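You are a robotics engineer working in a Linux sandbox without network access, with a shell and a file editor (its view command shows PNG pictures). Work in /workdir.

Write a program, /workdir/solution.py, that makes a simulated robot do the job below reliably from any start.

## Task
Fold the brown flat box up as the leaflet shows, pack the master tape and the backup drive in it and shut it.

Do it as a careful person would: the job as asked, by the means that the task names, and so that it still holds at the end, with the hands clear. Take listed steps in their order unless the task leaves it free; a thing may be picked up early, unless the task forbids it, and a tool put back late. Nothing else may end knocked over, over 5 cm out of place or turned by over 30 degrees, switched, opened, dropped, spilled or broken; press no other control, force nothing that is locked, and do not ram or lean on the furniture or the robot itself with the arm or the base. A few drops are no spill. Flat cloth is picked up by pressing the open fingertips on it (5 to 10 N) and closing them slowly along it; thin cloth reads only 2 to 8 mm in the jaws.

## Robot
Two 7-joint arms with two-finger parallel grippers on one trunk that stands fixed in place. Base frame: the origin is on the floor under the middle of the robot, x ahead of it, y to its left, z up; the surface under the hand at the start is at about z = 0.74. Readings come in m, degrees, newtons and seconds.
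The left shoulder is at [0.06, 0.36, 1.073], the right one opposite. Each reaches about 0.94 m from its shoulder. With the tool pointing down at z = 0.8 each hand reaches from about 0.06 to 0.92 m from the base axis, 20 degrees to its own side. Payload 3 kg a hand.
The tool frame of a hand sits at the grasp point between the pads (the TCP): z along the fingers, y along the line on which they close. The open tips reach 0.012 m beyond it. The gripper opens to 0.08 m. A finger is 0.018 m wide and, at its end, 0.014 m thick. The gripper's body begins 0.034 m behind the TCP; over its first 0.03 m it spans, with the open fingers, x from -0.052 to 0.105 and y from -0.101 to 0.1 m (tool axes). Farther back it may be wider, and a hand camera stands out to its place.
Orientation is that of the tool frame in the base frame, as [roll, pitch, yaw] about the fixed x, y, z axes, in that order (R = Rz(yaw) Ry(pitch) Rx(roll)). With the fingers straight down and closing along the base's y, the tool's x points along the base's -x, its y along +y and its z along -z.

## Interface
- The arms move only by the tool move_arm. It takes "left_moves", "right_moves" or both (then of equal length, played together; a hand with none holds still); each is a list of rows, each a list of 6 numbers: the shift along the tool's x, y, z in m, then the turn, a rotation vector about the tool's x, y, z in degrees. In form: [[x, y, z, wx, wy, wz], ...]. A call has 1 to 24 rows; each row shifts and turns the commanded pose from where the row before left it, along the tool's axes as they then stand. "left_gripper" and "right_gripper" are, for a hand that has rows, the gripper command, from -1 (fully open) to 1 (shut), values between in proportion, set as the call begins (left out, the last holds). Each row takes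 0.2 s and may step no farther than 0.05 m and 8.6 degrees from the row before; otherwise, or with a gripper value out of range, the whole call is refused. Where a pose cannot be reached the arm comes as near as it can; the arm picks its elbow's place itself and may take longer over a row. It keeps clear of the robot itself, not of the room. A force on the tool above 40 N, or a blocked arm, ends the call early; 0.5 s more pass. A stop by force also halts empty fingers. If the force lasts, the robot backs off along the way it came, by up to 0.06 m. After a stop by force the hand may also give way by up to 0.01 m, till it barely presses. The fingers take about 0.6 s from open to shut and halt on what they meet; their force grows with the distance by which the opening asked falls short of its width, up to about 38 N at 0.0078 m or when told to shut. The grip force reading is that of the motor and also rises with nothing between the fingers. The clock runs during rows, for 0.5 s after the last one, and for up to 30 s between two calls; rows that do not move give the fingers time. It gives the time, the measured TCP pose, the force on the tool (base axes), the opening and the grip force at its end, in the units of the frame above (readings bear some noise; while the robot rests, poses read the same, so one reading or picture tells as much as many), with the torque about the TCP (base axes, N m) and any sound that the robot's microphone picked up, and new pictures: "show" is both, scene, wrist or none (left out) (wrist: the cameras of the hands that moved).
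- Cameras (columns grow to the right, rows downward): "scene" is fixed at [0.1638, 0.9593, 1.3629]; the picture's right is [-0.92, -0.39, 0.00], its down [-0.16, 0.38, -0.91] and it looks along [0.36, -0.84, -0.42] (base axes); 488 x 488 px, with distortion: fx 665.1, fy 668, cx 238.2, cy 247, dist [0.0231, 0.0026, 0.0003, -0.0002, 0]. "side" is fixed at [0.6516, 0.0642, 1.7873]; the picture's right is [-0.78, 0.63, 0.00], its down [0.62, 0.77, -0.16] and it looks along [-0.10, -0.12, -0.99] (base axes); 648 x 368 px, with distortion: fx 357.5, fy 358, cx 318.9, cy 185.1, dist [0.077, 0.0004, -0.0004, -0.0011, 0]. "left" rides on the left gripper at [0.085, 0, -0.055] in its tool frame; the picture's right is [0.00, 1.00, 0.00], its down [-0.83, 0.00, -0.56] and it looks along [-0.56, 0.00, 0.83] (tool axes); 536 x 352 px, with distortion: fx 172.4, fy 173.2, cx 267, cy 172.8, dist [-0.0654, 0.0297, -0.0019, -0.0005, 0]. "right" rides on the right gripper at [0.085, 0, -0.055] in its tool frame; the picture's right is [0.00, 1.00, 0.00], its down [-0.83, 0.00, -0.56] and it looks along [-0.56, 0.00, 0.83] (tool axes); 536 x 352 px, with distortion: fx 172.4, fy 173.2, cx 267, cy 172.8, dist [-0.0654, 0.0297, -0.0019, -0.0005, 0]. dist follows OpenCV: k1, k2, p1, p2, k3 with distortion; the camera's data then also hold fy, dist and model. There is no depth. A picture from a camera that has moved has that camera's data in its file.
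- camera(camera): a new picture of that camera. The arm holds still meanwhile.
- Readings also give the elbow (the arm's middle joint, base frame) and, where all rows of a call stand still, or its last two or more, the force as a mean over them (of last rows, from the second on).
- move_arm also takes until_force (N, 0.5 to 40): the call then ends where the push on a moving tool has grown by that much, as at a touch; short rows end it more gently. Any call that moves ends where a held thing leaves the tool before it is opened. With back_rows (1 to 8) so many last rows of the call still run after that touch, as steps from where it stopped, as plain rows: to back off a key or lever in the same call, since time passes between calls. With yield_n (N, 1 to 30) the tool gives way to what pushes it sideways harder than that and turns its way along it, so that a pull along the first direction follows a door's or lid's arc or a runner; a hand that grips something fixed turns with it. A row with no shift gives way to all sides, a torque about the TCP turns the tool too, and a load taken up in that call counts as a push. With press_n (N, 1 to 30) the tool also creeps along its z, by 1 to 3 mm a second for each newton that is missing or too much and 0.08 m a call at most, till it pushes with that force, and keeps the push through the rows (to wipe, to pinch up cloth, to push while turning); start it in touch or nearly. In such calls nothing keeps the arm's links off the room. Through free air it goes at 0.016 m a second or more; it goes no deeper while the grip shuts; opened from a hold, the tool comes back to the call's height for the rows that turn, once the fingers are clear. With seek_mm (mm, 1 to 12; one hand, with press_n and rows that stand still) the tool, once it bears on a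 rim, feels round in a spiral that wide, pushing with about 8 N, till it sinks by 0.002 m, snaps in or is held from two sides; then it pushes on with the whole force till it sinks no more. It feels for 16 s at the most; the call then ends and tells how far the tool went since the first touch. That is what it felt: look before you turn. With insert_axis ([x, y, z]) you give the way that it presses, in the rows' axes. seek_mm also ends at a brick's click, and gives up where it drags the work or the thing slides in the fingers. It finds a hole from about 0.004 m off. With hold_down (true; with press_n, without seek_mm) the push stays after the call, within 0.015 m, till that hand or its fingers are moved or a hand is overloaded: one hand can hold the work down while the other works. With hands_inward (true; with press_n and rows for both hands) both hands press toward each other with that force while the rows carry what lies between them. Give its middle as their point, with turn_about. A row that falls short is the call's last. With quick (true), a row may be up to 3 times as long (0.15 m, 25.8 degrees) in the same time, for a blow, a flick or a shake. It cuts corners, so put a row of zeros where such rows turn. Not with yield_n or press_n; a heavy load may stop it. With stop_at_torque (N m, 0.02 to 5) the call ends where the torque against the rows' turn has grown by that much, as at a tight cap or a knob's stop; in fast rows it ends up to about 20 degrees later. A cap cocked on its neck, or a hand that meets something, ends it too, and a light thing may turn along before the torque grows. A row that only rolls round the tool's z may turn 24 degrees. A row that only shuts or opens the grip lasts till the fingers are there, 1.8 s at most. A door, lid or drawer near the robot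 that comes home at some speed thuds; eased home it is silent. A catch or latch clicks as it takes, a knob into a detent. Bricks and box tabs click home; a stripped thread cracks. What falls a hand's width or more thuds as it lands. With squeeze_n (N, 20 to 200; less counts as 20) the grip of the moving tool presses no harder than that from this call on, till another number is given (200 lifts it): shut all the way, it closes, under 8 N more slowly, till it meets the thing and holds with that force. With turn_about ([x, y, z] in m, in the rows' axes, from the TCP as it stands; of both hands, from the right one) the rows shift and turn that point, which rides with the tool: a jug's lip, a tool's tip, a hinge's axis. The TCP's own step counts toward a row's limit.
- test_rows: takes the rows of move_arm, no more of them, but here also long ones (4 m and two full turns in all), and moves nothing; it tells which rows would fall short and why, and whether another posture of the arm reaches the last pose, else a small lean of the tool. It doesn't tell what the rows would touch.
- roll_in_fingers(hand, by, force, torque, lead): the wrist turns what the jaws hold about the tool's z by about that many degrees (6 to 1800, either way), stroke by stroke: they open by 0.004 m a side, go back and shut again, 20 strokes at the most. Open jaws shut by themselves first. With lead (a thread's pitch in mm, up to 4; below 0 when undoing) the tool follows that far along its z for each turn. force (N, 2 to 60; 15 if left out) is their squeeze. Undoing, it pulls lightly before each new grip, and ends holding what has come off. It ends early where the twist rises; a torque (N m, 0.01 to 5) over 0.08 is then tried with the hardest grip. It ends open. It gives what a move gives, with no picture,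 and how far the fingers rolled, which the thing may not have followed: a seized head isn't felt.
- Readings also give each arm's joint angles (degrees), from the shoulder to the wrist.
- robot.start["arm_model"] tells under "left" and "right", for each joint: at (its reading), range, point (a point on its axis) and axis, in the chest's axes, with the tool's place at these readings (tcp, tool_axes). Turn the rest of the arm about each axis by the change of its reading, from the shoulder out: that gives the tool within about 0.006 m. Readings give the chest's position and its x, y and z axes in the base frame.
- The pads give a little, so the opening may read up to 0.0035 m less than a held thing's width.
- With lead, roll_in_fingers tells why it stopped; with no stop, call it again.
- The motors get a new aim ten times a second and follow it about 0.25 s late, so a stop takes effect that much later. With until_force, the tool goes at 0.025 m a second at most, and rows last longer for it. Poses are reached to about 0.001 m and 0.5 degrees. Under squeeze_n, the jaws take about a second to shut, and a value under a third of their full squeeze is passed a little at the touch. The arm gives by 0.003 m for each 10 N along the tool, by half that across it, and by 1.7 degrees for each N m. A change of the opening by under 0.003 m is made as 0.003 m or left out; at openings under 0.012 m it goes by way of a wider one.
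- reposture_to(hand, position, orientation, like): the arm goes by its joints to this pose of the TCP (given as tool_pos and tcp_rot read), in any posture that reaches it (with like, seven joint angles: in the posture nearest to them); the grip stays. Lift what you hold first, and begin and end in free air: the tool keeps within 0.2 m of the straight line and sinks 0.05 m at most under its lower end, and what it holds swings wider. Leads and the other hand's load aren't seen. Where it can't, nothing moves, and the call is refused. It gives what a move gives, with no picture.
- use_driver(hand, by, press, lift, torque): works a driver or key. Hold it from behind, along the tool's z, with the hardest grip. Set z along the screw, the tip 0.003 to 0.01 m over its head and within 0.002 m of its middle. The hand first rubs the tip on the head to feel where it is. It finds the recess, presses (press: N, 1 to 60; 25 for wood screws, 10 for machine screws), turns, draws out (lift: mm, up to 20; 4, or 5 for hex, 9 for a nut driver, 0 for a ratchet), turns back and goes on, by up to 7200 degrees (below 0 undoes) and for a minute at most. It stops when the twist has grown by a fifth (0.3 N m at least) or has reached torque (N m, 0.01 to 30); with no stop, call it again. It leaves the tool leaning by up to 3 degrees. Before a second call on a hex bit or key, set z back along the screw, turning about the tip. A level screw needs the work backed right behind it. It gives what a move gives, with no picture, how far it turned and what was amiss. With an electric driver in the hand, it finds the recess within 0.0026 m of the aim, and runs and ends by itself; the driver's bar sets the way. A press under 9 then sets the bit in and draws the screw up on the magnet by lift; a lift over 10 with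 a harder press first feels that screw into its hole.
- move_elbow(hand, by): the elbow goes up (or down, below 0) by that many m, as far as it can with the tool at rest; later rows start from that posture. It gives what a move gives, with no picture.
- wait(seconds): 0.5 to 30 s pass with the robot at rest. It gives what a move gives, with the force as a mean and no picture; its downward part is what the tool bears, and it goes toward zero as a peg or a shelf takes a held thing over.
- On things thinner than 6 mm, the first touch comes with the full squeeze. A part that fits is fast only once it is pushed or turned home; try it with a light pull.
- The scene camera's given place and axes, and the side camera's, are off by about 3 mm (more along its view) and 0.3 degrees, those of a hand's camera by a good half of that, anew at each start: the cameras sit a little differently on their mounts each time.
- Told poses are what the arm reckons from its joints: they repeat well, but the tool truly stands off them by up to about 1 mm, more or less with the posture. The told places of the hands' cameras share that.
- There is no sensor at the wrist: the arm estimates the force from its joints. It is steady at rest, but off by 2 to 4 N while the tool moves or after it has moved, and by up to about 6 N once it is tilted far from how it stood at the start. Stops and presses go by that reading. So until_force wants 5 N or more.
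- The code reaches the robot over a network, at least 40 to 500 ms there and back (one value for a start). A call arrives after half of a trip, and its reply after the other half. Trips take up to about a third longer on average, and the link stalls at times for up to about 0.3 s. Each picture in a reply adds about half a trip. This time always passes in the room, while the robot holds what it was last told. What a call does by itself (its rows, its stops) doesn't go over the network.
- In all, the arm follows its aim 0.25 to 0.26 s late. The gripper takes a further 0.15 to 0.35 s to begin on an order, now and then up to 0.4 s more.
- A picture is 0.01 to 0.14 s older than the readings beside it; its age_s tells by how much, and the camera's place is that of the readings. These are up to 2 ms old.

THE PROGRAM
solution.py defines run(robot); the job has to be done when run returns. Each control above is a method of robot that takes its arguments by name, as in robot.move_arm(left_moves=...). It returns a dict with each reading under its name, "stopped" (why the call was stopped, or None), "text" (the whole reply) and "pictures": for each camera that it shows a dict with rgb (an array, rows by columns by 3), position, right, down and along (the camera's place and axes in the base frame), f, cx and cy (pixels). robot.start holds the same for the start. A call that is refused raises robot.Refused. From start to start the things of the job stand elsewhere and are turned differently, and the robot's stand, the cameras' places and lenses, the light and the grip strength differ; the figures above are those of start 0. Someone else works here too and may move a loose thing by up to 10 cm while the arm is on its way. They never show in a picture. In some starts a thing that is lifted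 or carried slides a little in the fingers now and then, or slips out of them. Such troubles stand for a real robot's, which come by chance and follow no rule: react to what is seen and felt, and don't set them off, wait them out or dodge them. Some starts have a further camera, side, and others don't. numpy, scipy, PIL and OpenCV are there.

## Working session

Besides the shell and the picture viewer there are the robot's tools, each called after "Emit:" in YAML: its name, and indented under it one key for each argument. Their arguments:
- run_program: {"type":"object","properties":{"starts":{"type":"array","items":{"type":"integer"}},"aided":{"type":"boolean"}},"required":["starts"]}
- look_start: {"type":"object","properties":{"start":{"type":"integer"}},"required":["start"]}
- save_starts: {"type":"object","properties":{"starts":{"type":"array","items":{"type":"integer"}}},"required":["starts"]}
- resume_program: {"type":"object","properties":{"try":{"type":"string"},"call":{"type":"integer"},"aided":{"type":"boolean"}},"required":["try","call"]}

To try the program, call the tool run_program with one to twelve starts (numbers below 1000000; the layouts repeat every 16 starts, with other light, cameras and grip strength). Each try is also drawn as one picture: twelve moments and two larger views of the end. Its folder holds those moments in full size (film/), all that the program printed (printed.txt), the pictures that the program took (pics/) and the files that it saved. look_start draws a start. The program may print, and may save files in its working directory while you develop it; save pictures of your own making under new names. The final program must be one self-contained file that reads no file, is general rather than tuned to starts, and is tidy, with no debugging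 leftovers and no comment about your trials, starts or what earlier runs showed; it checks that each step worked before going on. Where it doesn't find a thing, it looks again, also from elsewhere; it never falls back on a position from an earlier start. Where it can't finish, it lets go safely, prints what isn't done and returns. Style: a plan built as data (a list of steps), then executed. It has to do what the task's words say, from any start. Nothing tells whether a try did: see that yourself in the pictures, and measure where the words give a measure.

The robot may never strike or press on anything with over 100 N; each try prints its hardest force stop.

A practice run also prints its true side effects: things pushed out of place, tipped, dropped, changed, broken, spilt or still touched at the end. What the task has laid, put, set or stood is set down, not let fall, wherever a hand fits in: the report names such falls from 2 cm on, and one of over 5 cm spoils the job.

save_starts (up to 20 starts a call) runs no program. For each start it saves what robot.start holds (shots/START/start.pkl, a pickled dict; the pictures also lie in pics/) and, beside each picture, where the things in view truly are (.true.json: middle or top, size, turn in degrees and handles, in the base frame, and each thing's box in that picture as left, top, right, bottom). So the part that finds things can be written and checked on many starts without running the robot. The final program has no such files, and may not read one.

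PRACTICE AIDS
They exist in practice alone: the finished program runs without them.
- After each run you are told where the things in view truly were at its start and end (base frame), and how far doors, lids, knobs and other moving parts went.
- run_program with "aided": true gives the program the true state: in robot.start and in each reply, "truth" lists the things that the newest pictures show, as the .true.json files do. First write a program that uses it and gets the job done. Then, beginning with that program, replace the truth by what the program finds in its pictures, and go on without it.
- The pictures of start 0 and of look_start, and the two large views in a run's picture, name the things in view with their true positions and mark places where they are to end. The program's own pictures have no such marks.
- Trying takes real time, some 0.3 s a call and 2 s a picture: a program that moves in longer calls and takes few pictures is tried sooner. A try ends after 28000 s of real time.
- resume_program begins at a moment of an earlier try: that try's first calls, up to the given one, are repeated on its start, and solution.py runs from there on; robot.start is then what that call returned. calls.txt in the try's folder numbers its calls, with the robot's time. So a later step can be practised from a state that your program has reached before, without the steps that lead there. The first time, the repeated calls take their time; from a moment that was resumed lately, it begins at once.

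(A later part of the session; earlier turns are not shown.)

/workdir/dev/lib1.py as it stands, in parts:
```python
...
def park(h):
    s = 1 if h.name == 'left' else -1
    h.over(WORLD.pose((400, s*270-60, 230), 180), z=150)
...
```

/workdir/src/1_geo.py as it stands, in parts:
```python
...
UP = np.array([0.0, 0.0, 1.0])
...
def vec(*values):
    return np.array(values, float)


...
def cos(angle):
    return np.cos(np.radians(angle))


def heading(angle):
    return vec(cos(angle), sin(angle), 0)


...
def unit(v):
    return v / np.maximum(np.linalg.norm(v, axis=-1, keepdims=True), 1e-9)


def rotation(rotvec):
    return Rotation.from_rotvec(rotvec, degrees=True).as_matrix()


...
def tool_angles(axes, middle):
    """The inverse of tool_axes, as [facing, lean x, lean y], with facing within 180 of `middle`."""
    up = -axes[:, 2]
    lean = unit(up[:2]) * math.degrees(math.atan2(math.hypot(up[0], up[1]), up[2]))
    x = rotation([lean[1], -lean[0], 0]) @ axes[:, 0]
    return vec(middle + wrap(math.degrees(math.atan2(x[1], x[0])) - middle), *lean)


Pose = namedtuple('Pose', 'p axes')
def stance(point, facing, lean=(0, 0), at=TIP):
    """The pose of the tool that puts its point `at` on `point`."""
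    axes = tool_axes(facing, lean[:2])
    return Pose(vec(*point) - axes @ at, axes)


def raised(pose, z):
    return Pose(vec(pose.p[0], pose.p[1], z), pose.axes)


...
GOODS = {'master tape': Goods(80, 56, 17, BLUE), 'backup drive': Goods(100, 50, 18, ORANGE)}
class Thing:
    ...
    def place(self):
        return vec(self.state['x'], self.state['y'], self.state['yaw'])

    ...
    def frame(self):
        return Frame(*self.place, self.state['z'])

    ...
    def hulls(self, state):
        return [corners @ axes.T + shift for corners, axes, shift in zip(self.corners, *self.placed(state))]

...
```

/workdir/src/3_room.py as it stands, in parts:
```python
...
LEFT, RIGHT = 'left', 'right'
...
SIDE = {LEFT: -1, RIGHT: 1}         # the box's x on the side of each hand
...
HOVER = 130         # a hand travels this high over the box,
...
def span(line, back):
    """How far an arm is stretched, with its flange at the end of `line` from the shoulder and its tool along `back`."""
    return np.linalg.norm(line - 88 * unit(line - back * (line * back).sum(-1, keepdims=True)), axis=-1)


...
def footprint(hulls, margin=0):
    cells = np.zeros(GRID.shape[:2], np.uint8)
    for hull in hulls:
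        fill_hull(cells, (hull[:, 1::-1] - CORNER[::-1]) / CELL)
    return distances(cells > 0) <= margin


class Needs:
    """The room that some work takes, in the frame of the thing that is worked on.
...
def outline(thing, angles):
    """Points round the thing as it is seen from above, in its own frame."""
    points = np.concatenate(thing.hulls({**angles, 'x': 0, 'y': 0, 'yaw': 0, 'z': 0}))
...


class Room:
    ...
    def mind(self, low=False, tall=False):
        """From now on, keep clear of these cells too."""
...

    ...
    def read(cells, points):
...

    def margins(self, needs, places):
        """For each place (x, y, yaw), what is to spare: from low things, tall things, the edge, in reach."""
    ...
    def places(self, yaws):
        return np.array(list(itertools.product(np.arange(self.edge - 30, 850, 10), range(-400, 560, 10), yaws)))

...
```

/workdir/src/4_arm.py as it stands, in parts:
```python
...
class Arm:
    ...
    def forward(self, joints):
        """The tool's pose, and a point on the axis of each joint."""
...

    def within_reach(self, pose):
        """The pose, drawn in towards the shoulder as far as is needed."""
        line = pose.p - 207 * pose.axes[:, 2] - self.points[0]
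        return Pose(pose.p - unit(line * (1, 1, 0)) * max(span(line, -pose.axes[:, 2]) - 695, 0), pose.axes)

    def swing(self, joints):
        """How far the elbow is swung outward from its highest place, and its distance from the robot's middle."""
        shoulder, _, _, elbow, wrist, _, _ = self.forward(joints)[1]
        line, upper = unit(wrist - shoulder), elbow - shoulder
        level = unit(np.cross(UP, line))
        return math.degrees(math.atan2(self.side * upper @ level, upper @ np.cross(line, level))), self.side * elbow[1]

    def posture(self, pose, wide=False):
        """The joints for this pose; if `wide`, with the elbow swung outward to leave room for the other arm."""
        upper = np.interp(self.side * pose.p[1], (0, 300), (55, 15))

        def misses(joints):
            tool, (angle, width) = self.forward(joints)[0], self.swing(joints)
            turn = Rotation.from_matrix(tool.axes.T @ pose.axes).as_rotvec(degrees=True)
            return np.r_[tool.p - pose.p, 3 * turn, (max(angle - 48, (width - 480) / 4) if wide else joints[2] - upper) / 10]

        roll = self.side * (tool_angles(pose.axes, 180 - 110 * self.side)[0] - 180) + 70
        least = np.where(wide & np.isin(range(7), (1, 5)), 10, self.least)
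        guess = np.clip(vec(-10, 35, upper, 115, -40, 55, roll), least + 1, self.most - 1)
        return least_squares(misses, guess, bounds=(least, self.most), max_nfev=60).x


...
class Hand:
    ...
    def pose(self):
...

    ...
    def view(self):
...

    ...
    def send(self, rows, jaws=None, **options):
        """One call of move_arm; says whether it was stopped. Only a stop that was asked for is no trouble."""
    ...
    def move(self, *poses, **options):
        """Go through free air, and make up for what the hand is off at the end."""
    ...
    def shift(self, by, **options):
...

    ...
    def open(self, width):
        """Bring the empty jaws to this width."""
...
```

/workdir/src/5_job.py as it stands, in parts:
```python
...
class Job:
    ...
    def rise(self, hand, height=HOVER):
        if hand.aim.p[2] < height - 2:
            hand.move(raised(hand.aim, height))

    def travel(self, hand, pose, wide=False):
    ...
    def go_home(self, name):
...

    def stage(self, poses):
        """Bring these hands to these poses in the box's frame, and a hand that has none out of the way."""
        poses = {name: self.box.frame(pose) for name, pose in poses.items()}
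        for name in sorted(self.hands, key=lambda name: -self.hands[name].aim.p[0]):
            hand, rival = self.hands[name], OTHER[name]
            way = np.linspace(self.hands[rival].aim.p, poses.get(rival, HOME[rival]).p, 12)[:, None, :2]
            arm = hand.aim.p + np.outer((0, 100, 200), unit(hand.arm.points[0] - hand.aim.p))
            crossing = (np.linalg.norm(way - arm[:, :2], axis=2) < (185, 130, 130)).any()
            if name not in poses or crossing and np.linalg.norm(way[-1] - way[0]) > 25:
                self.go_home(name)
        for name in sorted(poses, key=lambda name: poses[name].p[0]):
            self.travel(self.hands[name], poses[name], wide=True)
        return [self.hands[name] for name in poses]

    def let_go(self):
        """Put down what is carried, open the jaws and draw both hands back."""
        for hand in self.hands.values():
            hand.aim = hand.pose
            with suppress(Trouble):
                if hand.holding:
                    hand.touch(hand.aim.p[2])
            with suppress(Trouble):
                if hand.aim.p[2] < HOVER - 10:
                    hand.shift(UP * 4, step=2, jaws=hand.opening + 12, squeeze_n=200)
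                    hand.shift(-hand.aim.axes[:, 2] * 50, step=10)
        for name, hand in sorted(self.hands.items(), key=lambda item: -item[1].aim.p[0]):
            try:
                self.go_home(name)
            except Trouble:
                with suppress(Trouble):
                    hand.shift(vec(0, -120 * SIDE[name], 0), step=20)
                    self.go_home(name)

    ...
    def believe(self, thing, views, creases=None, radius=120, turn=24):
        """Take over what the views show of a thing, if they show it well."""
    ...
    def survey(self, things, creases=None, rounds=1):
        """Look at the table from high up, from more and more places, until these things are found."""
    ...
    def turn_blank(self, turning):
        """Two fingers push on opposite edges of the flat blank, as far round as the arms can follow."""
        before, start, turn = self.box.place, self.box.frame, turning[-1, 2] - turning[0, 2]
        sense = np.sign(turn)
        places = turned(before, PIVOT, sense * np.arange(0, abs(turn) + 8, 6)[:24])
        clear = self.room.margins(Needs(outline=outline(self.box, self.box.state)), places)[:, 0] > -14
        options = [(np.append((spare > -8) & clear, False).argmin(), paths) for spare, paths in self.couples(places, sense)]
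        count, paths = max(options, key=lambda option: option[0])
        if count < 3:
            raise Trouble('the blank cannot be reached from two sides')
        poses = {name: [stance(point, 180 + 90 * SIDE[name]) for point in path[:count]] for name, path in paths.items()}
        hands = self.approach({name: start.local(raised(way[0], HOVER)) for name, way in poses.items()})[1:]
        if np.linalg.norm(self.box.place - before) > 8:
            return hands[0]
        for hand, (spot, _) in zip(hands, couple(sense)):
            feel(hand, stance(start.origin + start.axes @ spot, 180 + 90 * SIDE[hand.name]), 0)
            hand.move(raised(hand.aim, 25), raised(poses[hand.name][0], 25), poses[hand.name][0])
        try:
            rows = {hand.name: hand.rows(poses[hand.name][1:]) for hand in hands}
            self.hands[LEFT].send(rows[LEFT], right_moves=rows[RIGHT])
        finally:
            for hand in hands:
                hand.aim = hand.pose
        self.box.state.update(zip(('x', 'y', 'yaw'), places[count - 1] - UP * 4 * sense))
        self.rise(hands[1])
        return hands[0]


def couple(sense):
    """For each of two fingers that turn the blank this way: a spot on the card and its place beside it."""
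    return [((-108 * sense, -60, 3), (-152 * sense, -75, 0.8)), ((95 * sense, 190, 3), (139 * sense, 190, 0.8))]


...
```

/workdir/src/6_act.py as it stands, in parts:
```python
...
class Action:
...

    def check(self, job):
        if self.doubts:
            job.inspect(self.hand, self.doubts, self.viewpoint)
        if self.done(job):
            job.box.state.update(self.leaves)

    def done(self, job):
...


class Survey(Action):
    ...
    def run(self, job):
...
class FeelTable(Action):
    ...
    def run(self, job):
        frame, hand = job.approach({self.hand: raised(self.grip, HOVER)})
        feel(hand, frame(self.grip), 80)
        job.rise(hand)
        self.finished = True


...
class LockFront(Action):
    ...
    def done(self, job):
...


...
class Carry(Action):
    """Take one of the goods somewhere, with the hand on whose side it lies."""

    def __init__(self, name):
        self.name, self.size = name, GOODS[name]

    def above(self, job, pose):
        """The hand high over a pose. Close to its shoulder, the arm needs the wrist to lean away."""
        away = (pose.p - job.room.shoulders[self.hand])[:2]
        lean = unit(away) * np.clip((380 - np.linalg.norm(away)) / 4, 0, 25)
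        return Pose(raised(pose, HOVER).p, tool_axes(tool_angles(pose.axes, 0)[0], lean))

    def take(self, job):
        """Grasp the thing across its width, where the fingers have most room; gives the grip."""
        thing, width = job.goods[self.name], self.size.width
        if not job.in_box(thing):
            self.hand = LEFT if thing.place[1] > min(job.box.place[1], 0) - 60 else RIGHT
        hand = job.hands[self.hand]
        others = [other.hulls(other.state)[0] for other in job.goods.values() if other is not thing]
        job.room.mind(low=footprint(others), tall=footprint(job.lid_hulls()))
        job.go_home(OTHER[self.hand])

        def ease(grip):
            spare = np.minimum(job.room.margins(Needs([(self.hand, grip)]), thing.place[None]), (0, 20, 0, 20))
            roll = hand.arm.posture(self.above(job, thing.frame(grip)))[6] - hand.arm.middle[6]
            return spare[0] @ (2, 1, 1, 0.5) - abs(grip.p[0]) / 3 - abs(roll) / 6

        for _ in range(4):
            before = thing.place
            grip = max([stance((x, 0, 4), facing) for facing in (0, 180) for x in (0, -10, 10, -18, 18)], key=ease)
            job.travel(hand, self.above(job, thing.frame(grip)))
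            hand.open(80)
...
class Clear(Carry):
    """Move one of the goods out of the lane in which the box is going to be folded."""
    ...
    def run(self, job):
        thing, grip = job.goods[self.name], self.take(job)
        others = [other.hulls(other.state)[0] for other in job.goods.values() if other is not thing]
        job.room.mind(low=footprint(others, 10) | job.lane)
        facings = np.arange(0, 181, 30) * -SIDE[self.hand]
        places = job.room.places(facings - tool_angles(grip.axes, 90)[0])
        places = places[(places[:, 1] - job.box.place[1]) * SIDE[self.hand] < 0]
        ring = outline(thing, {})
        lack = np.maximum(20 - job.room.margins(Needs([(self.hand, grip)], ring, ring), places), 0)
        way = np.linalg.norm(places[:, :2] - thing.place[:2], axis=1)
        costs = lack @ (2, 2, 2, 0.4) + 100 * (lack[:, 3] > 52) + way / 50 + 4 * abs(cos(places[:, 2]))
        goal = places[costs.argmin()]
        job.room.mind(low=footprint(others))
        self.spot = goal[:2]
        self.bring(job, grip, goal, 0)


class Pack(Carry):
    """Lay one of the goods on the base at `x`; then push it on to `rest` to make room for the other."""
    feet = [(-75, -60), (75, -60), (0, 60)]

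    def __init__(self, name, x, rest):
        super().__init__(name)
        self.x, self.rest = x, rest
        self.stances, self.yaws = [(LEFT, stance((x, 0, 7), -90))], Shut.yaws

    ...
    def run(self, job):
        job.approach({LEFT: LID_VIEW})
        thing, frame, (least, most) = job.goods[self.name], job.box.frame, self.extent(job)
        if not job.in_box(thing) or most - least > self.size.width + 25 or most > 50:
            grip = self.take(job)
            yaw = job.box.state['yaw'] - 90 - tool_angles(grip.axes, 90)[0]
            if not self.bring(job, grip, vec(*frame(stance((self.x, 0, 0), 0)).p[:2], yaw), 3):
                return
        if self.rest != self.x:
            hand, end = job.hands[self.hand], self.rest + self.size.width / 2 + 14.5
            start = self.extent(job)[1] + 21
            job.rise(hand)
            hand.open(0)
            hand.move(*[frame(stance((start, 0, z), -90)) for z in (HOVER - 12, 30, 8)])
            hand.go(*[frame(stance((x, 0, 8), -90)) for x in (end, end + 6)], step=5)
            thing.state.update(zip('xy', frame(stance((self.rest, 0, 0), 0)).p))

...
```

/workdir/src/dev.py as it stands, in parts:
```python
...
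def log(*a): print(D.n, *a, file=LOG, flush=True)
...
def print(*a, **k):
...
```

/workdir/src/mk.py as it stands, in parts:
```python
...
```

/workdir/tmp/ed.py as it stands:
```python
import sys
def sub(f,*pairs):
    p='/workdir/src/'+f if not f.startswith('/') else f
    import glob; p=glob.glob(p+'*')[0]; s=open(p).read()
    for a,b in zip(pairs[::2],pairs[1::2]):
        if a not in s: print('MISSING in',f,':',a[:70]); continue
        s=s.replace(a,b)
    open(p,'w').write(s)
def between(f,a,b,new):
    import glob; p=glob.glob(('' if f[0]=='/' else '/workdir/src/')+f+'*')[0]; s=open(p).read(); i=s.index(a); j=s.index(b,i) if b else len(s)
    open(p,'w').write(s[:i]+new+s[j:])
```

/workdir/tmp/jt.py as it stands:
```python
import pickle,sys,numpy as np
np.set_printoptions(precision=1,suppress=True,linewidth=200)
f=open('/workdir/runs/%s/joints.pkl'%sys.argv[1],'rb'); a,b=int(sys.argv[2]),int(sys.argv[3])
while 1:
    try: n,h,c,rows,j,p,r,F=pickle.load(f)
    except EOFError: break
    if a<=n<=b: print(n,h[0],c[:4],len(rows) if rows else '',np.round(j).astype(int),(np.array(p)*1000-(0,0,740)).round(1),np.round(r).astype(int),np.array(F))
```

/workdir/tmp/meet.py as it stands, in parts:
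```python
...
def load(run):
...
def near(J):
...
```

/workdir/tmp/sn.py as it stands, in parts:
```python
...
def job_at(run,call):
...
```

```bash
cd /workdir/tmp; cat > e.py <<'EOF'
from ed import *
between('4_', "    def within_reach", "    def swing", '''    def within_reach(self, pose):
        """The pose, drawn in if it is too far from the shoulder, and leaning away from it if it is too near."""
        line = pose.p - 207 * pose.axes[:, 2] - self.points[0]
        stretch, away = span(line, -pose.axes[:, 2]), unit(line * (1, 1, 0))
        lean = rotation(np.cross(UP, away) * np.clip((290 - stretch) / 3.6, 0, 25))
        return Pose(pose.p - away * max(stretch - 695, 0), lean @ pose.axes)

''')
sub('5_', "            hand.move(raised(hand.aim, height))\n", "            hand.move(hand.arm.within_reach(raised(hand.aim, height)))\n",
"(-152 * sense, -75, 0.8)", "(-152 * sense, -75, 1.5)", "(139 * sense, 190, 0.8)", "(139 * sense, 190, 1.5)")
between('6_', "    def above(self, job, pose):", "    def take(", '''    def above(self, job, pose):
        return job.hands[self.hand].arm.within_reach(raised(pose, HOVER))

''')
sub('6_', """        if hand.aim.p[2] < HOVER - 10:
            hand.move(self.above(job, hand.aim))
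        hand.open(80)
""", """        job.rise(hand)
        hand.open(80)
""")
EOF
python3 e.py; cat > t4.py <<'EOF'
exec(open('sn.py').read())
job=job_at('114_start132',60); arm=job.hands[LEFT].arm
for x,y in ((330,280),(330,360),(380,400),(340,530),(340,650),(330,740),(300,150)):
    for f in (-30,0,60,120,180):
        out=[]
        for z in (130,16):
            p=stance((x,y,z-12),f); p=arm.within_reach(p) if z>100 else p; q=arm.posture(p); t,P=arm.forward(q)
            out+=[q.round().astype(int),'e%d'%np.linalg.norm(t.p-p.p),'ez%d'%P[3][2]]
        print(x,y,f,*out)
EOF
python3 t4.py
```

```text
330 280 -30 [   0   -8   18  160    3   53 -196] e0 ez657 [ -21   19   18  161  -89    6 -125] e0 ez604
330 280 0 [   0   -8   18  160    3   53 -166] e0 ez657 [-21  19  18 161 -89   6 -95] e0 ez604
330 280 60 [   0   -8   18  160    3   53 -106] e0 ez657 [-21  19  18 161 -89   6 -35] e0 ez604
330 280 120 [  0  -8  18 160   3  53 -46] e0 ez657 [-21  19  18 161 -89   6  25] e0 ez604
330 280 180 [  0  -8  18 160   3  53  14] e0 ez657 [-21  19  18 161 -89   6  85] e0 ez604
330 360 -30 [-102   91   91  155  -69  106 -154] e0 ez329 [ -35   19   15  162  -94    5 -137] e0 ez606
330 360 0 [-102   91   91  155  -69  106 -124] e0 ez329 [ -35   19   15  162  -94    5 -107] e0 ez606
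330 360 60 [ -14  -10   15  162    3   52 -123] e0 ez658 [-35  19  15 162 -94   5 -47] e0 ez606
330 360 120 [-14 -10  15 162   3  52 -63] e0 ez658 [-35  19  15 162 -94   5  13] e0 ez606
330 360 180 [-14 -10  15 162   3  52  -3] e0 ez658 [-35  19  15 162 -94   5  73] e0 ez606
380 400 -30 [-107   76   91  153  -70   88 -167] e0 ez413 [ -38   20   15  159  -70    5 -164] e0 ez602
380 400 0 [-107   76   91  153  -70   88 -137] e0 ez413 [ -38   20   15  159  -70    5 -134] e0 ez602
380 400 60 [-107   76   91  153  -70   88  -77] e0 ez413 [-38  20  15 159 -70   5 -74] e0 ez602
380 400 120 [-107   76   91  153  -70   88  -17] e0 ez413 [-38  20  15 159 -70   5 -14] e0 ez602
380 400 180 [-107   76   91  153  -70   88   43] e0 ez413 [-38  20  15 159 -70   5  46] e0 ez602
340 530 -30 [  46  -47  -87  155  -55   63 -201] e0 ez552 [ -62   20   15  158  -67    6 -190] e0 ez602
340 530 0 [  17  -11  -51  160  -14   42 -201] e0 ez653 [ -61   20   15  158  -67    6 -160] e0 ez602
340 530 60 [ -46   -7   15  160    3   41 -153] e0 ez656 [ -61   20   15  158  -67    6 -100] e0 ez602
340 530 120 [-46  -7  15 160   3  41 -93] e0 ez656 [-62  20  15 158 -67   6 -40] e0 ez602
340 530 180 [-46  -7  15 160   3  41 -33] e0 ez656 [-62  20  15 158 -67   6  20] e0 ez602
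340 650 -30 [-141   89   91  148  -90   90 -201] e2 ez338 [-115   43   55  145  -80   34 -201] e0 ez531
340 650 0 [  39  -17  -91  154  -35   30 -201] e0 ez635 [ -69   23   15  150  -39    9 -197] e0 ez591
340 650 60 [ -61   -1   15  156    0   25 -166] e0 ez650 [ -69   23   15  150  -39    9 -137] e0 ez591
340 650 120 [ -61   -1   15  156    0   25 -106] e0 ez650 [-69  23  15 150 -39   9 -77] e0 ez591
340 650 180 [-61  -1  15 156   0  25 -46] e0 ez650 [-69  23  15 150 -39   9 -17] e0 ez591
330 740 -30 [-140   82   89  139  -90   85 -201] e11 ez377 [-123   55   59  136  -90   45 -201] e6 ez480
330 740 0 [-132   30   73  141  -48   40 -201] e0 ez594 [ -90   31   28  138  -46   20 -201] e0 ez565
330 740 60 [ -70    8   15  144   -4   28 -172] e0 ez635 [ -75   28   15  140  -28   15 -154] e0 ez575
330 740 120 [ -70    8   15  144   -4   28 -112] e0 ez635 [-75  28  15 140 -28  15 -94] e0 ez575
330 740 180 [-70   8  15 144  -4  28 -52] e0 ez635 [-75  28  15 140 -28  15 -34] e0 ez575
300 150 -30 [   8   -8   35  160    7   44 -174] e0 ez655 [ -12   24   35  157  -81   14 -109] e0 ez592
300 150 0 [   8   -8   35  160    7   44 -144] e0 ez655 [-12  24  35 157 -81  14 -79] e0 ez592
300 150 60 [  8  -8  35 160   7  44 -84] e0 ez655 [-12  24  35 157 -81  14 -19] e0 ez592
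300 150 120 [  8  -8  35 160   7  44 -24] e0 ez655 [-12  24  35 157 -81  14  41] e0 ez592
300 150 180 [  8  -8  35 160   7  44  36] e0 ez655 [-12  24  35 157 -81  14 101] e0 ez592
```

```bash
cd /workdir/tmp; cat > e.py <<'EOF'
from ed import *
sub('4_', """        guess = np.clip(vec(-10, 35, upper, 115, -40, 55, roll), least + 1, self.most - 1)
        return least_squares(misses, guess, bounds=(least, self.most), max_nfev=60).x
""", """        guesses = np.clip([(-10, 35, upper, 115, -40, 55, roll), (-20, 0, upper, 155, 0, 45, roll)], least + 1, self.most - 1)
        return min((least_squares(misses, guess, bounds=(least, self.most), max_nfev=60) for guess in guesses),
                   key=lambda solution: round(solution.cost, 1)).x
""")
sub('6_', """        costs = lack @ (2, 2, 2, 0.4) + 100 * (lack[:, 3] > 52) + way / 50 + 4 * abs(cos(places[:, 2]))
""", """        cramped = np.maximum(400 - np.linalg.norm(places[:, :2] - job.room.shoulders[self.hand][:2], axis=1), 0)
        costs = lack @ (2, 2, 2, 0.4) + 100 * (lack[:, 3] > 52) + way / 50 + cramped / 5
""")
sub('5_', """        try:
            rows = {hand.name: hand.rows(poses[hand.name][1:]) for hand in hands}
            self.hands[LEFT].send(rows[LEFT], right_moves=rows[RIGHT])
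        finally:
            for hand in hands:
                hand.aim = hand.pose
        self.box.state.update(zip(('x', 'y', 'yaw'), places[count - 1] - UP * 4 * sense))
""", """        rows = {hand.name: hand.rows(poses[hand.name][1:]) for hand in hands}
        with suppress(Trouble):  # if the blank catches, the rest of the turn is left for the next go
            self.hands[LEFT].send(rows[LEFT], right_moves=rows[RIGHT])
        for hand in hands:
            hand.aim = hand.pose
        reached = np.linalg.norm(paths[RIGHT][:count] - self.hands[RIGHT].aim.p, axis=1).argmin()
        self.box.state.update(zip(('x', 'y', 'yaw'), places[reached] - UP * 4 * sense))
""")
EOF
python3 e.py; python3 t4.py | head -15; cat > t5.py <<'EOF'
exec(open('sn.py').read())
import os
for s in sorted(glob.glob('/workdir/runs/11[04]_start*')):
    s=os.path.basename(s)
    try: job=job_at(s,12)
    except Exception as e: continue
    if job.lane is False: continue
    out=[]
    for name in GOODS:
        c=Clear(name); c.hand=LEFT
        if c.done(job): out.append('stays %s'%job.goods[name].place); continue
        c.take=lambda job: stance((0,0,4),0)
        def bring(job,grip,goal,floor): job.goods[name].state.update(zip(('x','y','yaw'),goal)); out.append('%s d%d'%(goal,np.linalg.norm(goal[:2]-(60,360))))
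        c.bring=bring; c.run(job)
    print(s,int(s[9:])%16,'edge %d'%job.room.edge,*out)
EOF
python3 t5.py
```

```text
330 280 -30 [   0   -8   18  160    3   53 -196] e0 ez657 [ -21   19   18  161  -89    6 -125] e0 ez604
330 280 0 [   0   -8   18  160    3   53 -166] e0 ez657 [-21  19  18 161 -89   6 -95] e0 ez604
330 280 60 [   0   -8   18  160    3   53 -106] e0 ez657 [-21  19  18 161 -89   6 -35] e0 ez604
330 280 120 [  0  -8  18 160   3  53 -46] e0 ez657 [-21  19  18 161 -89   6  25] e0 ez604
330 280 180 [  0  -8  18 160   3  53  14] e0 ez657 [-21  19  18 161 -89   6  85] e0 ez604
330 360 -30 [  40  -13  -43  162  -11   53 -201] e0 ez654 [ -35   19   15  162  -94    5 -137] e0 ez606
330 360 0 [ -14  -10   15  162    3   52 -183] e0 ez658 [ -35   19   15  162  -94    5 -107] e0 ez606
330 360 60 [ -14  -10   15  162    3   52 -123] e0 ez658 [-35  19  15 162 -94   5 -47] e0 ez606
330 360 120 [-14 -10  15 162   3  52 -63] e0 ez658 [-35  19  15 162 -94   5  13] e0 ez606
330 360 180 [-14 -10  15 162   3  52  -3] e0 ez658 [-35  19  15 162 -94   5  73] e0 ez606
380 400 -30 [-107   76   91  153  -70   88 -167] e0 ez413 [ -38   20   15  159  -70    5 -164] e0 ez602
380 400 0 [ -22   -7   15  160    3   43 -189] e0 ez656 [ -38   20   15  159  -70    5 -134] e0 ez602
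380 400 60 [ -22   -7   15  160    3   43 -129] e0 ez656 [-38  20  15 159 -70   5 -74] e0 ez602
380 400 120 [-22  -7  15 160   3  43 -69] e0 ez656 [-38  20  15 159 -70   5 -14] e0 ez602
380 400 180 [-22  -7  15 160   3  43  -9] e0 ez656 [-38  20  15 159 -70   5  46] e0 ez602
110_start100 4 edge 260 [340. 540. 180.] d332 [340. 280.  60.] d291
110_start105 9 edge 260 [330. 210.   0.] d308 [340. 550. 180.] d338
110_start110 14 edge 356 [416. 200.  90.] d390 [436. 500. 180.] d401
110_start113 1 edge 260 [340. 530. 180.] d327 [380. 290.   0.] d327
110_start114 2 edge 308 [368. 310.  90.] d312 [388. 550. 180.] d379
110_start115 3 edge 260 [330. 220.   0.] d304 [340. 550. 180.] d338
110_start116 4 edge 260 [340. 550. 180.] d338 [340. 280. 120.] d291
110_start121 9 edge 256 [336. 230.   0.] d305 [336. 510. 180.] d314
110_start126 14 edge 356 [416. 220.  90.] d382 [436. 530. 180.] d412
110_start97 1 edge 260 [330. 350.   0.] d270 [340. 550. 180.] d338
110_start98 2 edge 308 [378. 280.   0.] d327 [388. 540. 180.] d374
110_start99 3 edge 260 [340. 540. 180.] d332 [340. 290.  60.] d288
114_start129 1 edge 260 [340. 550. 180.] d338 [340. 400. 180.] d282
114_start131 3 edge 256 [326. 210.   0.] d305 [336. 550. 180.] d335
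114_start132 4 edge 260 [340. 530. 180.] d327 [340. 280.  60.] d291
114_start136 8 edge 356 [426. 300.   0.] d370 [436. 490. 180.] d397
114_start137 9 edge 260 [330. 220.   0.] d304 [340. 540. 180.] d332
114_start140 12 edge 260 [330. 270.   0.] d284 [340. 530. 180.] d327
114_start141 13 edge 308 [378. 230.   0.] d343 [388. 540. 180.] d374
114_start142 14 edge 356 [416. 200.  90.] d390 [436. 340. 180.] d376
114_start143 15 edge 308 [378. 300.  90.] d323 [378. 440.  60.] d327
114_start147 3 edge 260 [330. 210.   0.] d308 [340. 550. 180.] d338
114_start148 4 edge 260 [340. 530. 180.] d327 [340. 280.  60.] d291
114_start153 9 edge 256 [326. 200.   0.] d310 [336. 550. 180.] d335
```

```bash
cd /workdir/tmp; cat > e.py <<'EOF'
from ed import *
sub('3_', "range(-400, 560, 10)", "range(-720, 721, 10)")
EOF
python3 e.py; python3 t5.py; python3 - <<'EOF'
import pickle,glob,json
for k in (1,4,9,14,15,12):
    seen={}
    for f in glob.glob(f'/workdir/shots/{k}/pics/*.true.json')+glob.glob(f'/workdir/shots/{k}/*.true.json'):
        for t in json.load(open(f)):
            if 'centre' in t and t['centre'][1]>0.4: seen[t['name']]=(t['centre'],t.get('size'))
    print(k,seen)
EOF
```

```text
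110_start100 4 edge 260 [330. 700. 180.] d434 [340. 540. 180.] d332
110_start105 9 edge 260 [330. 210.   0.] d308 [340. 570. 180.] d350
110_start110 14 edge 356 [416. 200.  90.] d390 [436. 680. 180.] d493
110_start113 1 edge 260 [330. 700. 180.] d434 [340. 570. 180.] d350
110_start114 2 edge 308 [368. 310.  90.] d312 [388. 590. 180.] d400
110_start115 3 edge 260 [330. 220.   0.] d304 [340. 570. 180.] d350
110_start116 4 edge 260 [340. 630. 180.] d388 [340. 510. 180.] d317
110_start121 9 edge 256 [336. 230.   0.] d305 [336. 700. 180.] d437
110_start126 14 edge 356 [416. 220.  90.] d382 [436. 530. 180.] d412
110_start97 1 edge 260 [330. 700. 180.] d434 [340. 570. 180.] d350
110_start98 2 edge 308 [378. 280.   0.] d327 [388. 670. 180.] d451
110_start99 3 edge 260 [340. 590. 180.] d362 [340. 290.  60.] d288
114_start129 1 edge 260 [340. 650. 180.] d403 [340. 520. 180.] d322
114_start131 3 edge 256 [326. 210.   0.] d305 [336. 570. 180.] d346
114_start132 4 edge 260 [340. 640. 180.] d395 [340. 520. 180.] d322
114_start136 8 edge 356 [426. 300.   0.] d370 [436. 490. 180.] d397
114_start137 9 edge 260 [330. 220.   0.] d304 [340. 680. 180.] d425
114_start140 12 edge 260 [340. 620. 180.] d382 [330. 300.  90.] d276
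114_start141 13 edge 308 [378. 230.   0.] d343 [388. 580. 180.] d394
114_start142 14 edge 356 [416. 200.  90.] d390 [436. 680. 180.] d493
114_start143 15 edge 308 [378. 300.  90.] d323 [388. 580. 180.] d394
114_start147 3 edge 260 [340. 700. 180.] d440 [340. 570. 180.] d350
114_start148 4 edge 260 [340. 640. 180.] d395 [340. 280.  60.] d291
114_start153 9 edge 256 [326. 200.   0.] d310 [336. 610. 180.] d372
1 {}
4 {}
9 {}
14 {}
15 {}
12 {}
```

```bash
cd /workdir/tmp; cat > e.py <<'EOF'
from ed import *
sub('6_', """            spare = np.minimum(job.room.margins(Needs([(self.hand, grip)]), thing.place[None]), (0, 20, 0, 20))
            roll = hand.arm.posture(self.above(job, thing.frame(grip)))[6] - hand.arm.middle[6]
            return spare[0] @ (2, 1, 1, 0.5) - abs(grip.p[0]) / 3 - abs(roll) / 6

        for _ in range(4):
            before = thing.place
            grip = max([stance((x, 0, 4), facing) for facing in (0, 180) for x in (0, -10, 10, -18, 18)], key=ease)
""", """            spare = np.minimum(job.room.margins(Needs([(self.hand, grip)]), thing.place[None])[0], (0, 20, 0, 20))
            roll = hand.arm.posture(self.above(job, thing.frame(grip)))[6] - hand.arm.middle[6]
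            return spare @ (2, 1, 1, 0.5) - 200 * (spare[3] < -16) - 100 * leaning(grip) - abs(grip.p[0]) / 3 - abs(roll) / 6

        for _ in range(4):
            before = thing.place
            grip = max(self.grips, key=ease)
""",
'''    """Take one of the goods somewhere, with the hand on whose side it lies."""
''', '''    """Take one of the goods somewhere, with the hand on whose side it lies.

    Close to its shoulder, an arm can only take the thing with the wrist leaning away.
    """
    grips = [stance((x, 0, 4 + lean / 10), facing, heading(facing) * -lean)
             for facing in (0, 180) for x, lean in ((0, 0), (-10, 0), (10, 0), (-18, 0), (18, 0), (0, 20))]
''')
between('6_', "    def check(self, job):\n        thing, hand = job.goods[self.name], job.hands[self.hand]", "class Pack(", '''    def park(self, job, grip):
        """Set the thing down beside the lane, where it is easy to take up again; gives the spot."""
        thing, ring = job.goods[self.name], outline(job.goods[self.name], {})
        job.room.mind(low=footprint(self.others(job), 10) | job.lane)
        places = job.room.places(np.arange(0, 181, 30) * -SIDE[self.hand] - tool_angles(grip.axes, 90)[0])
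        places = places[(places[:, 1] - job.box.place[1]) * SIDE[self.hand] < 0]
        lack = np.maximum(20 - job.room.margins(Needs([(self.hand, grip)], ring, ring), places), 0)
        way, room = (np.linalg.norm(places[:, :2] - p[:2], axis=1) for p in (thing.place, job.room.shoulders[self.hand]))
        goal = places[(lack @ (2, 2, 2, 0.4) + 100 * (lack[:, 3] > 36) + way / 50 + np.maximum(400 - room, 0) / 5).argmin()]
        job.room.mind(low=footprint(self.others(job)))
        self.bring(job, grip, goal, 0)
        return goal[:2]

    def check(self, job):
        thing, hand = job.goods[self.name], job.hands[self.hand]
        job.rise(hand)
        hand.open(80)
        if not job.believe(thing, [hand.view()], radius=40):
            job.survey([thing])


def leaning(pose):
    return pose.axes[2, 2] > -0.99


class Clear(Carry):
    """Move one of the goods out of the lane in which the box is going to be folded."""
    spot = np.inf

    def done(self, job):
        thing = job.goods[self.name]
        return np.linalg.norm(thing.place[:2] - self.spot) < 15 or not (job.lane & footprint(thing.hulls(thing.state))).any()

    def run(self, job):
        self.spot = self.park(job, self.take(job))


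''')
sub('6_', """        others = [other.hulls(other.state)[0] for other in job.goods.values() if other is not thing]
        job.room.mind(low=footprint(others), tall""", """        job.room.mind(low=footprint(self.others(job)), tall""",
"    def above(self, job, pose):\n", """    def others(self, job):
        return [other.hulls(other.state)[0] for name, other in job.goods.items() if name != self.name]

    def above(self, job, pose):
""",
"""            yaw = job.box.state['yaw'] - 90 - tool_angles(grip.axes, 90)[0]
""", """            if leaning(grip):  # a leaning hand does not fit over the box
                self.park(job, grip)
                return
            yaw = job.box.state['yaw'] - 90 - tool_angles(grip.axes, 90)[0]
""")
sub('5_', """            try:
                self.go_home(name)
            except Trouble:
                with suppress(Trouble):
                    hand.shift(vec(0, -120 * SIDE[name], 0), step=20)
                    self.go_home(name)
""", """            for dodge in ((0, 0, 0), (0, -120 * SIDE[name], 0), (80, 0, 20)):
                with suppress(Trouble):
                    if any(dodge):
                        hand.shift(vec(*dodge), step=20)
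                    self.go_home(name)
                    break
""")
EOF
python3 e.py; python3 t5.py | cut -c1-80 | tail -13; cd ../src; ./mk.py RESUME=114_start132:502
```

```text
110_start99 3 edge 260 [340. 590. 180.] d362 [340. 290.  60.] d288
114_start129 1 edge 260 [340. 650. 180.] d403 [340. 520. 180.] d322
114_start131 3 edge 256 [326. 210.   0.] d305 [336. 570. 180.] d346
114_start132 4 edge 260 [340. 640. 180.] d395 [340. 520. 180.] d322
114_start136 8 edge 356 [426. 300.   0.] d370 [436. 490. 180.] d397
114_start137 9 edge 260 [330. 220.   0.] d304 [340. 680. 180.] d425
114_start140 12 edge 260 [340. 620. 180.] d382 [340. 490. 180.] d308
114_start141 13 edge 308 [378. 230.   0.] d343 [388. 580. 180.] d394
114_start142 14 edge 356 [416. 200.  90.] d390 [436. 680. 180.] d493
114_start143 15 edge 308 [378. 300.  90.] d323 [388. 580. 180.] d394
114_start147 3 edge 260 [340. 700. 180.] d440 [340. 570. 180.] d350
114_start148 4 edge 260 [340. 640. 180.] d395 [340. 280.  60.] d291
114_start153 9 edge 256 [326. 200.   0.] d310 [336. 610. 180.] d372
1861 lines
```

```bash
cd /workdir/src; cat > z.py <<'EOF'
_take=Carry.take; ALL=Carry.grips; D.k=0
def take(self,job):
    D.k+=1; self.grips=[g for g in ALL if leaning(g)] if D.k==2 else ALL
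    g=_take(self,job); log('grip',g.p,tool_angles(g.axes,90)); return g
Carry.take=take
EOF
./mk.py RESUME=114_start132:489 EXTRA=z.py
```

```text
1866 lines
```

Emit:
resume_program:
  try: "114_start132"
  call: 489
  aided: true

```text
start 132: the program ran to its end; ended at 1153 s after 113 calls; force stops 0; side effects: none; picture: runs/115_start132/film.png
truly, at the start (base frame, m): brown flat box middle [0.399, -0.129, 0.741], turned -87.0 degrees; master tape middle [0.345, 0.124, 0.748], turned 133.0 degrees; brown flat box inside top [0.401, -0.129, 0.743], turned -87.0 degrees; backup drive middle [0.634, 0.173, 0.749], turned -158.0 degrees; brown flat box right back ear middle [0.503, -0.231, 0.741], turned to 0.0 degrees (shut 90.0, open 0.0); brown flat box right lid wing middle [0.598, -0.216, 0.741], turned to 0.0 degrees (shut 90.0, open 0.0); brown strip knob middle [0.468, 0.226, 0.749], turned -80.0 degrees; yellow key cap middle [0.528, 0.226, 0.747], turned -78.0 degrees; white strip knob middle [0.528, 0.278, 0.749], turned -65.0 degrees; orange fader cap middle [0.468, 0.278, 0.748], turned -105.0 degrees; purple strip knob middle [0.408, 0.278, 0.749], turned -110.0 degrees; brown flat box right side middle [0.405, -0.237, 0.741], turned to 0.0 degrees (shut 90.0, open 0.0); brown flat box back wall middle [0.497, -0.123, 0.741], turned to -0.0 degrees (shut 90.0, open 0.0); green strip knob middle [0.528, 0.33, 0.749], turned -45.0 degrees; brown flat box lid middle [0.59, -0.118, 0.741], turned to 0.0 degrees (shut 90.0, open 0.0); red key cap middle [0.468, 0.33, 0.747], turned -78.0 degrees
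truly, at the end (base frame, m): brown flat box middle [0.481, 0.001, 0.741], turned -50.0 degrees; master tape middle [0.454, 0.034, 0.751], turned -140.0 degrees; brown flat box inside top [0.482, 0.002, 0.743], turned -50.0 degrees; backup drive middle [0.499, -0.018, 0.752], turned -144.0 degrees; leaflet middle [0.58, -0.523, 0.873], turned -106.0 degrees; brown strip knob middle [0.408, 0.33, 0.749], turned -125.0 degrees; red key cap middle [0.468, 0.33, 0.747], turned -78.0 degrees; purple strip knob middle [0.408, 0.278, 0.749], turned -110.0 degrees; orange fader cap middle [0.468, 0.278, 0.748], turned -105.0 degrees; channel strip plinth middle [0.463, 0.59, 0.782], turned -90.0 degrees; green strip knob middle [0.528, 0.33, 0.749], turned -45.0 degrees; white strip knob middle [0.528, 0.278, 0.749], turned -65.0 degrees; brown strip knob middle [0.468, 0.226, 0.749], turned -80.0 degrees; channel strip hood middle [0.583, 0.59, 0.765], turned -90.0 degrees; yellow key cap middle [0.528, 0.226, 0.747], turned -78.0 degrees
truly, parts that move: brown flat box right back ear turns from 90 (shut) to 0 (open) degrees: 0 at the start, -78.8 to 161.2 on the way, 89.4 at the end; brown flat box right lid wing turns from 90 (shut) to 0 (open) degrees: 0 at the start, -0.1 to 172 on the way, 95.1 at the end; brown flat box right side turns from 90 (shut) to 0 (open) degrees: 0 at the start, -0.1 to 161.7 on the way, 89.8 at the end; brown flat box back wall turns from 90 (shut) to 0 (open) degrees: -0 at the start, -0.5 to 90.6 on the way, 88.1 at the end; brown flat box lid turns from 90 (shut) to 0 (open) degrees: 0 at the start, -0.1 to 92.5 on the way, 92.5 at the end; brown flat box lid flap turns from 90 (shut) to 0 (open) degrees: 0 at the start, 0 to 112.4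 on the way, 87.2 at the end; brown flat box right front ear turns from 90 (shut) to 0 (open) degrees: -0 at the start, -78.8 to 160.6 on the way, 89.5 at the end; brown flat box left lid wing turns from 90 (shut) to 0 (open) degrees: 0 at the start, -0.1 to 172 on the way, 90.5 at the end
  the backup drive is not in the jaws
  the backup drive slipped out
the box is done
```

```bash
cd /workdir; W=140 ./L 489 | head -40; cd tmp; python3 jt.py 115_start132 502 560 | grep " l " | cut -c1-130 | sed -n '1,60p' | awk 'NR%2==0'
```

```text
== runs/115_start132
489 ## pack the backup drive [934s]
493 see box 1 [435 -11 -65] q0.87 err [0.5 -2.1 0.1] LW 99/90 
497 see backup 1 [337 274 -120] q0.85 err [-0.6 -3 0.1] 
502 ## the backup drive is not in the jaws [956s]
504 TXT left hand out of reach, approached as far as the arm can: row 5 (row 5: joint 4 at its end (1 is at the shoulder); short by 0.008 m 
511 see box 2 [434 -10 -65] q0.89 err [-0.7 -1 0.3] LW 99/90 
513 see backup 1 [327 312 -109] q0.33 err [-18.5 -45.7 10.7] 
515 see backup 2 [347 357 60] q0.93 err [2.1 -0.9 -0 ] 
515 -> NOT OK
515 ## pack the backup drive [974s]
519 see box 1 [435 -11 -65] q0.86 err [0.2 -1.9 0.2] LW 99/90 
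523 see backup 1 [346 358 60] q0.91 err [0.8 -0.3 -0.1] 
528 grip [4.1 -0 17.3] [180 20 -0]
530 STOP in row 23 (left hand): the held thing left the tool; the commanded pose is now the measured one
531 ## the backup drive slipped out [1009s]
534 see backup 1 [319 255 -86] q0.94 err [0.7 -0.9 -0.5] 
534 -> NOT OK
534 ## pack the backup drive [1012s]
538 see box 1 [435 -11 -65] q0.87 err [0.1 -1.8 0 ] LW 99/90 
542 see backup 1 [319 256 -86] q0.90 err [0.7 -0.4 -0.4] 
547 grip [10 0 16] [180 -0 -0]
555 see backup 1 [448 -40 25] q0.87 err [-1.1 -1.2 -0.3] 
555 ## shut the lid [1048s]
555 place [435.1 -10.8 -65 ] [16 -75 86 -16] -> 0:484,4,-50 min 9.0
560 see box 1 [438 -12 -65] q0.79 err [1.7 -0.7 0.5] LW 99/90 
574 see box 1 [483 1 -50] q0.87 err [0.2 -1.5 -0.1] LW 99/90 
576 see box 1 [483 0 -50] q0.87 err [0.3 -1.8 -0.1] LW 99/90 
582 see box 1 [485 3 -50] q0.87 err [2.1 0.9 0.3] LW 99/90 
600 see box 1 [481 -2 -50] q0.95 err [-0.2 -2.9 -0.1] LBE 80/89 BW 86/88 LID 95/92 LW 99/90 
602 ## the box is done [1153s]
602 real 1593s
503 l move 2 [ 20  15 -12 169 -33  -5 -78] [338.  275.2  20.3] [-180    0   60] [-0.5  0.2 -0.6]
505 l move 4 [ -16   -9   35  159    6   52 -108] [338.5 275.4 131.1] [-156    5   61] [-4.  -0.1  0.8]
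507 l repo 7 [ -25  -43   13  154   10   68 -110] [380.  421.  342.8] [180   0  90] [-1.3 -1.2 -0.1]
512 l move 2 [ -7 -49  25 150  19  78   5] [350.3 230.5 382.4] [ 180    0 -180] [-1.4 -0.7 -0.1]
518 l move 2 [ -6 -21  35 146  15  52 -47] [424.4 151.5 272.4] [-180    0  115] [-1.6  0.1  1.1]
521 l repo 7 [-26 -31  14 146  20  91  41] [349.5 361.3 330.4] [ 169  -28 -116] [-1.9 -2.3 -0.6]
524 l move 2 [-25  -6  17 159  22  55  36] [349.2 361.2 130.5] [ 169  -28 -116] [-2.3 -1.3  0.5]
526 l move 6 [-23  15  20 163  40  18  18] [348.4 362.   17.6] [-180  -20 -120] [-0.9 -1.3 -0.4]
528 l move 1 [-23  15  20 163  40  18  18] [348.3 361.9  17.7] [-180  -20 -120] [-1.5 -1.3 -0.3]
530 l move 24 [  2   7  18 166 -56  26 -16] [321.6 265.3  45.4] [180 -20  90] [ 0.  -0.2  1.1]
532 l move 3 [  6  -7  24 160 -18  56 -49] [321.9 265.5 131. ] [-162  -29   83] [-1.9  1.4  1.5]
535 l repo 7 [ 12 -32  19 148 -10  90 -64] [322.  265.3 330.7] [-163  -29   83] [-2.5 -0.9  2.3]
537 l move 2 [ -6 -21  35 146  15  52 -47] [425.7 151.  272.7] [180   0 115] [-1.2  0.6  2.1]
540 l repo 7 [ -1 -34  22 146   8  90 -73] [319.  246.1 330.6] [-158  -11   91] [-2.9 -0.7  1.3]
543 l move 2 [  2  -8  23 160   4  53 -66] [319.5 245.7 130.9] [-158  -11   91] [-1.6 -0.2 -0.3]
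545 l move 6 [ 28  16 -13 170 -31  -7 -40] [319.3 246.4  16.5] [-180    0   94] [-0.1 -1.2  1.9]
547 l move 1 [ 28  16 -13 170 -31  -7 -40] [319.4 246.6  16.5] [-180    0   94] [ 0.  -1.3  1.9]
549 l move 23 [ 46  27  -2 125   2  28  68] [456.6 -34.2  68. ] [-180    0 -155] [-1.5 -0.6 -1.5]
551 l move 4 [ 46  34  -1 123   2  23  68] [456.5 -34.3  19.7] [-180    0 -155] [-1.1 -1.3  0.6]
553 l move 3 [ 47  19  -2 126   1  35  69] [456.5 -34.  130.4] [-180    0 -155] [-0.3 -0.6  0. ]
556 l repo 7 [ -8   3  53 116  -3  62  72] [456.8 -34.  330.4] [-180    0 -155] [-1.5 -1.3  0.9]
```

```bash
cd /workdir/tmp; cat > e.py <<'EOF'
from ed import *
sub('6_', '''    def park(self, job, grip):
        """Set the thing down beside the lane, where it is easy to take up again; gives the spot."""''', '''    def park(self, job, grip, reserved):
        """Set the thing down off the reserved cells, where it is easy to take up again; gives the spot."""''',
"footprint(self.others(job), 10) | job.lane)", "footprint(self.others(job), 10) | reserved)",
"self.park(job, self.take(job))", "self.park(job, self.take(job), job.lane)",
"                self.park(job, grip)\n", "                self.park(job, grip, footprint(job.box.hulls(job.box.state), 60))\n")
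EOF
python3 e.py; cd ../src; ./mk.py
```

```text
1860 lines
```

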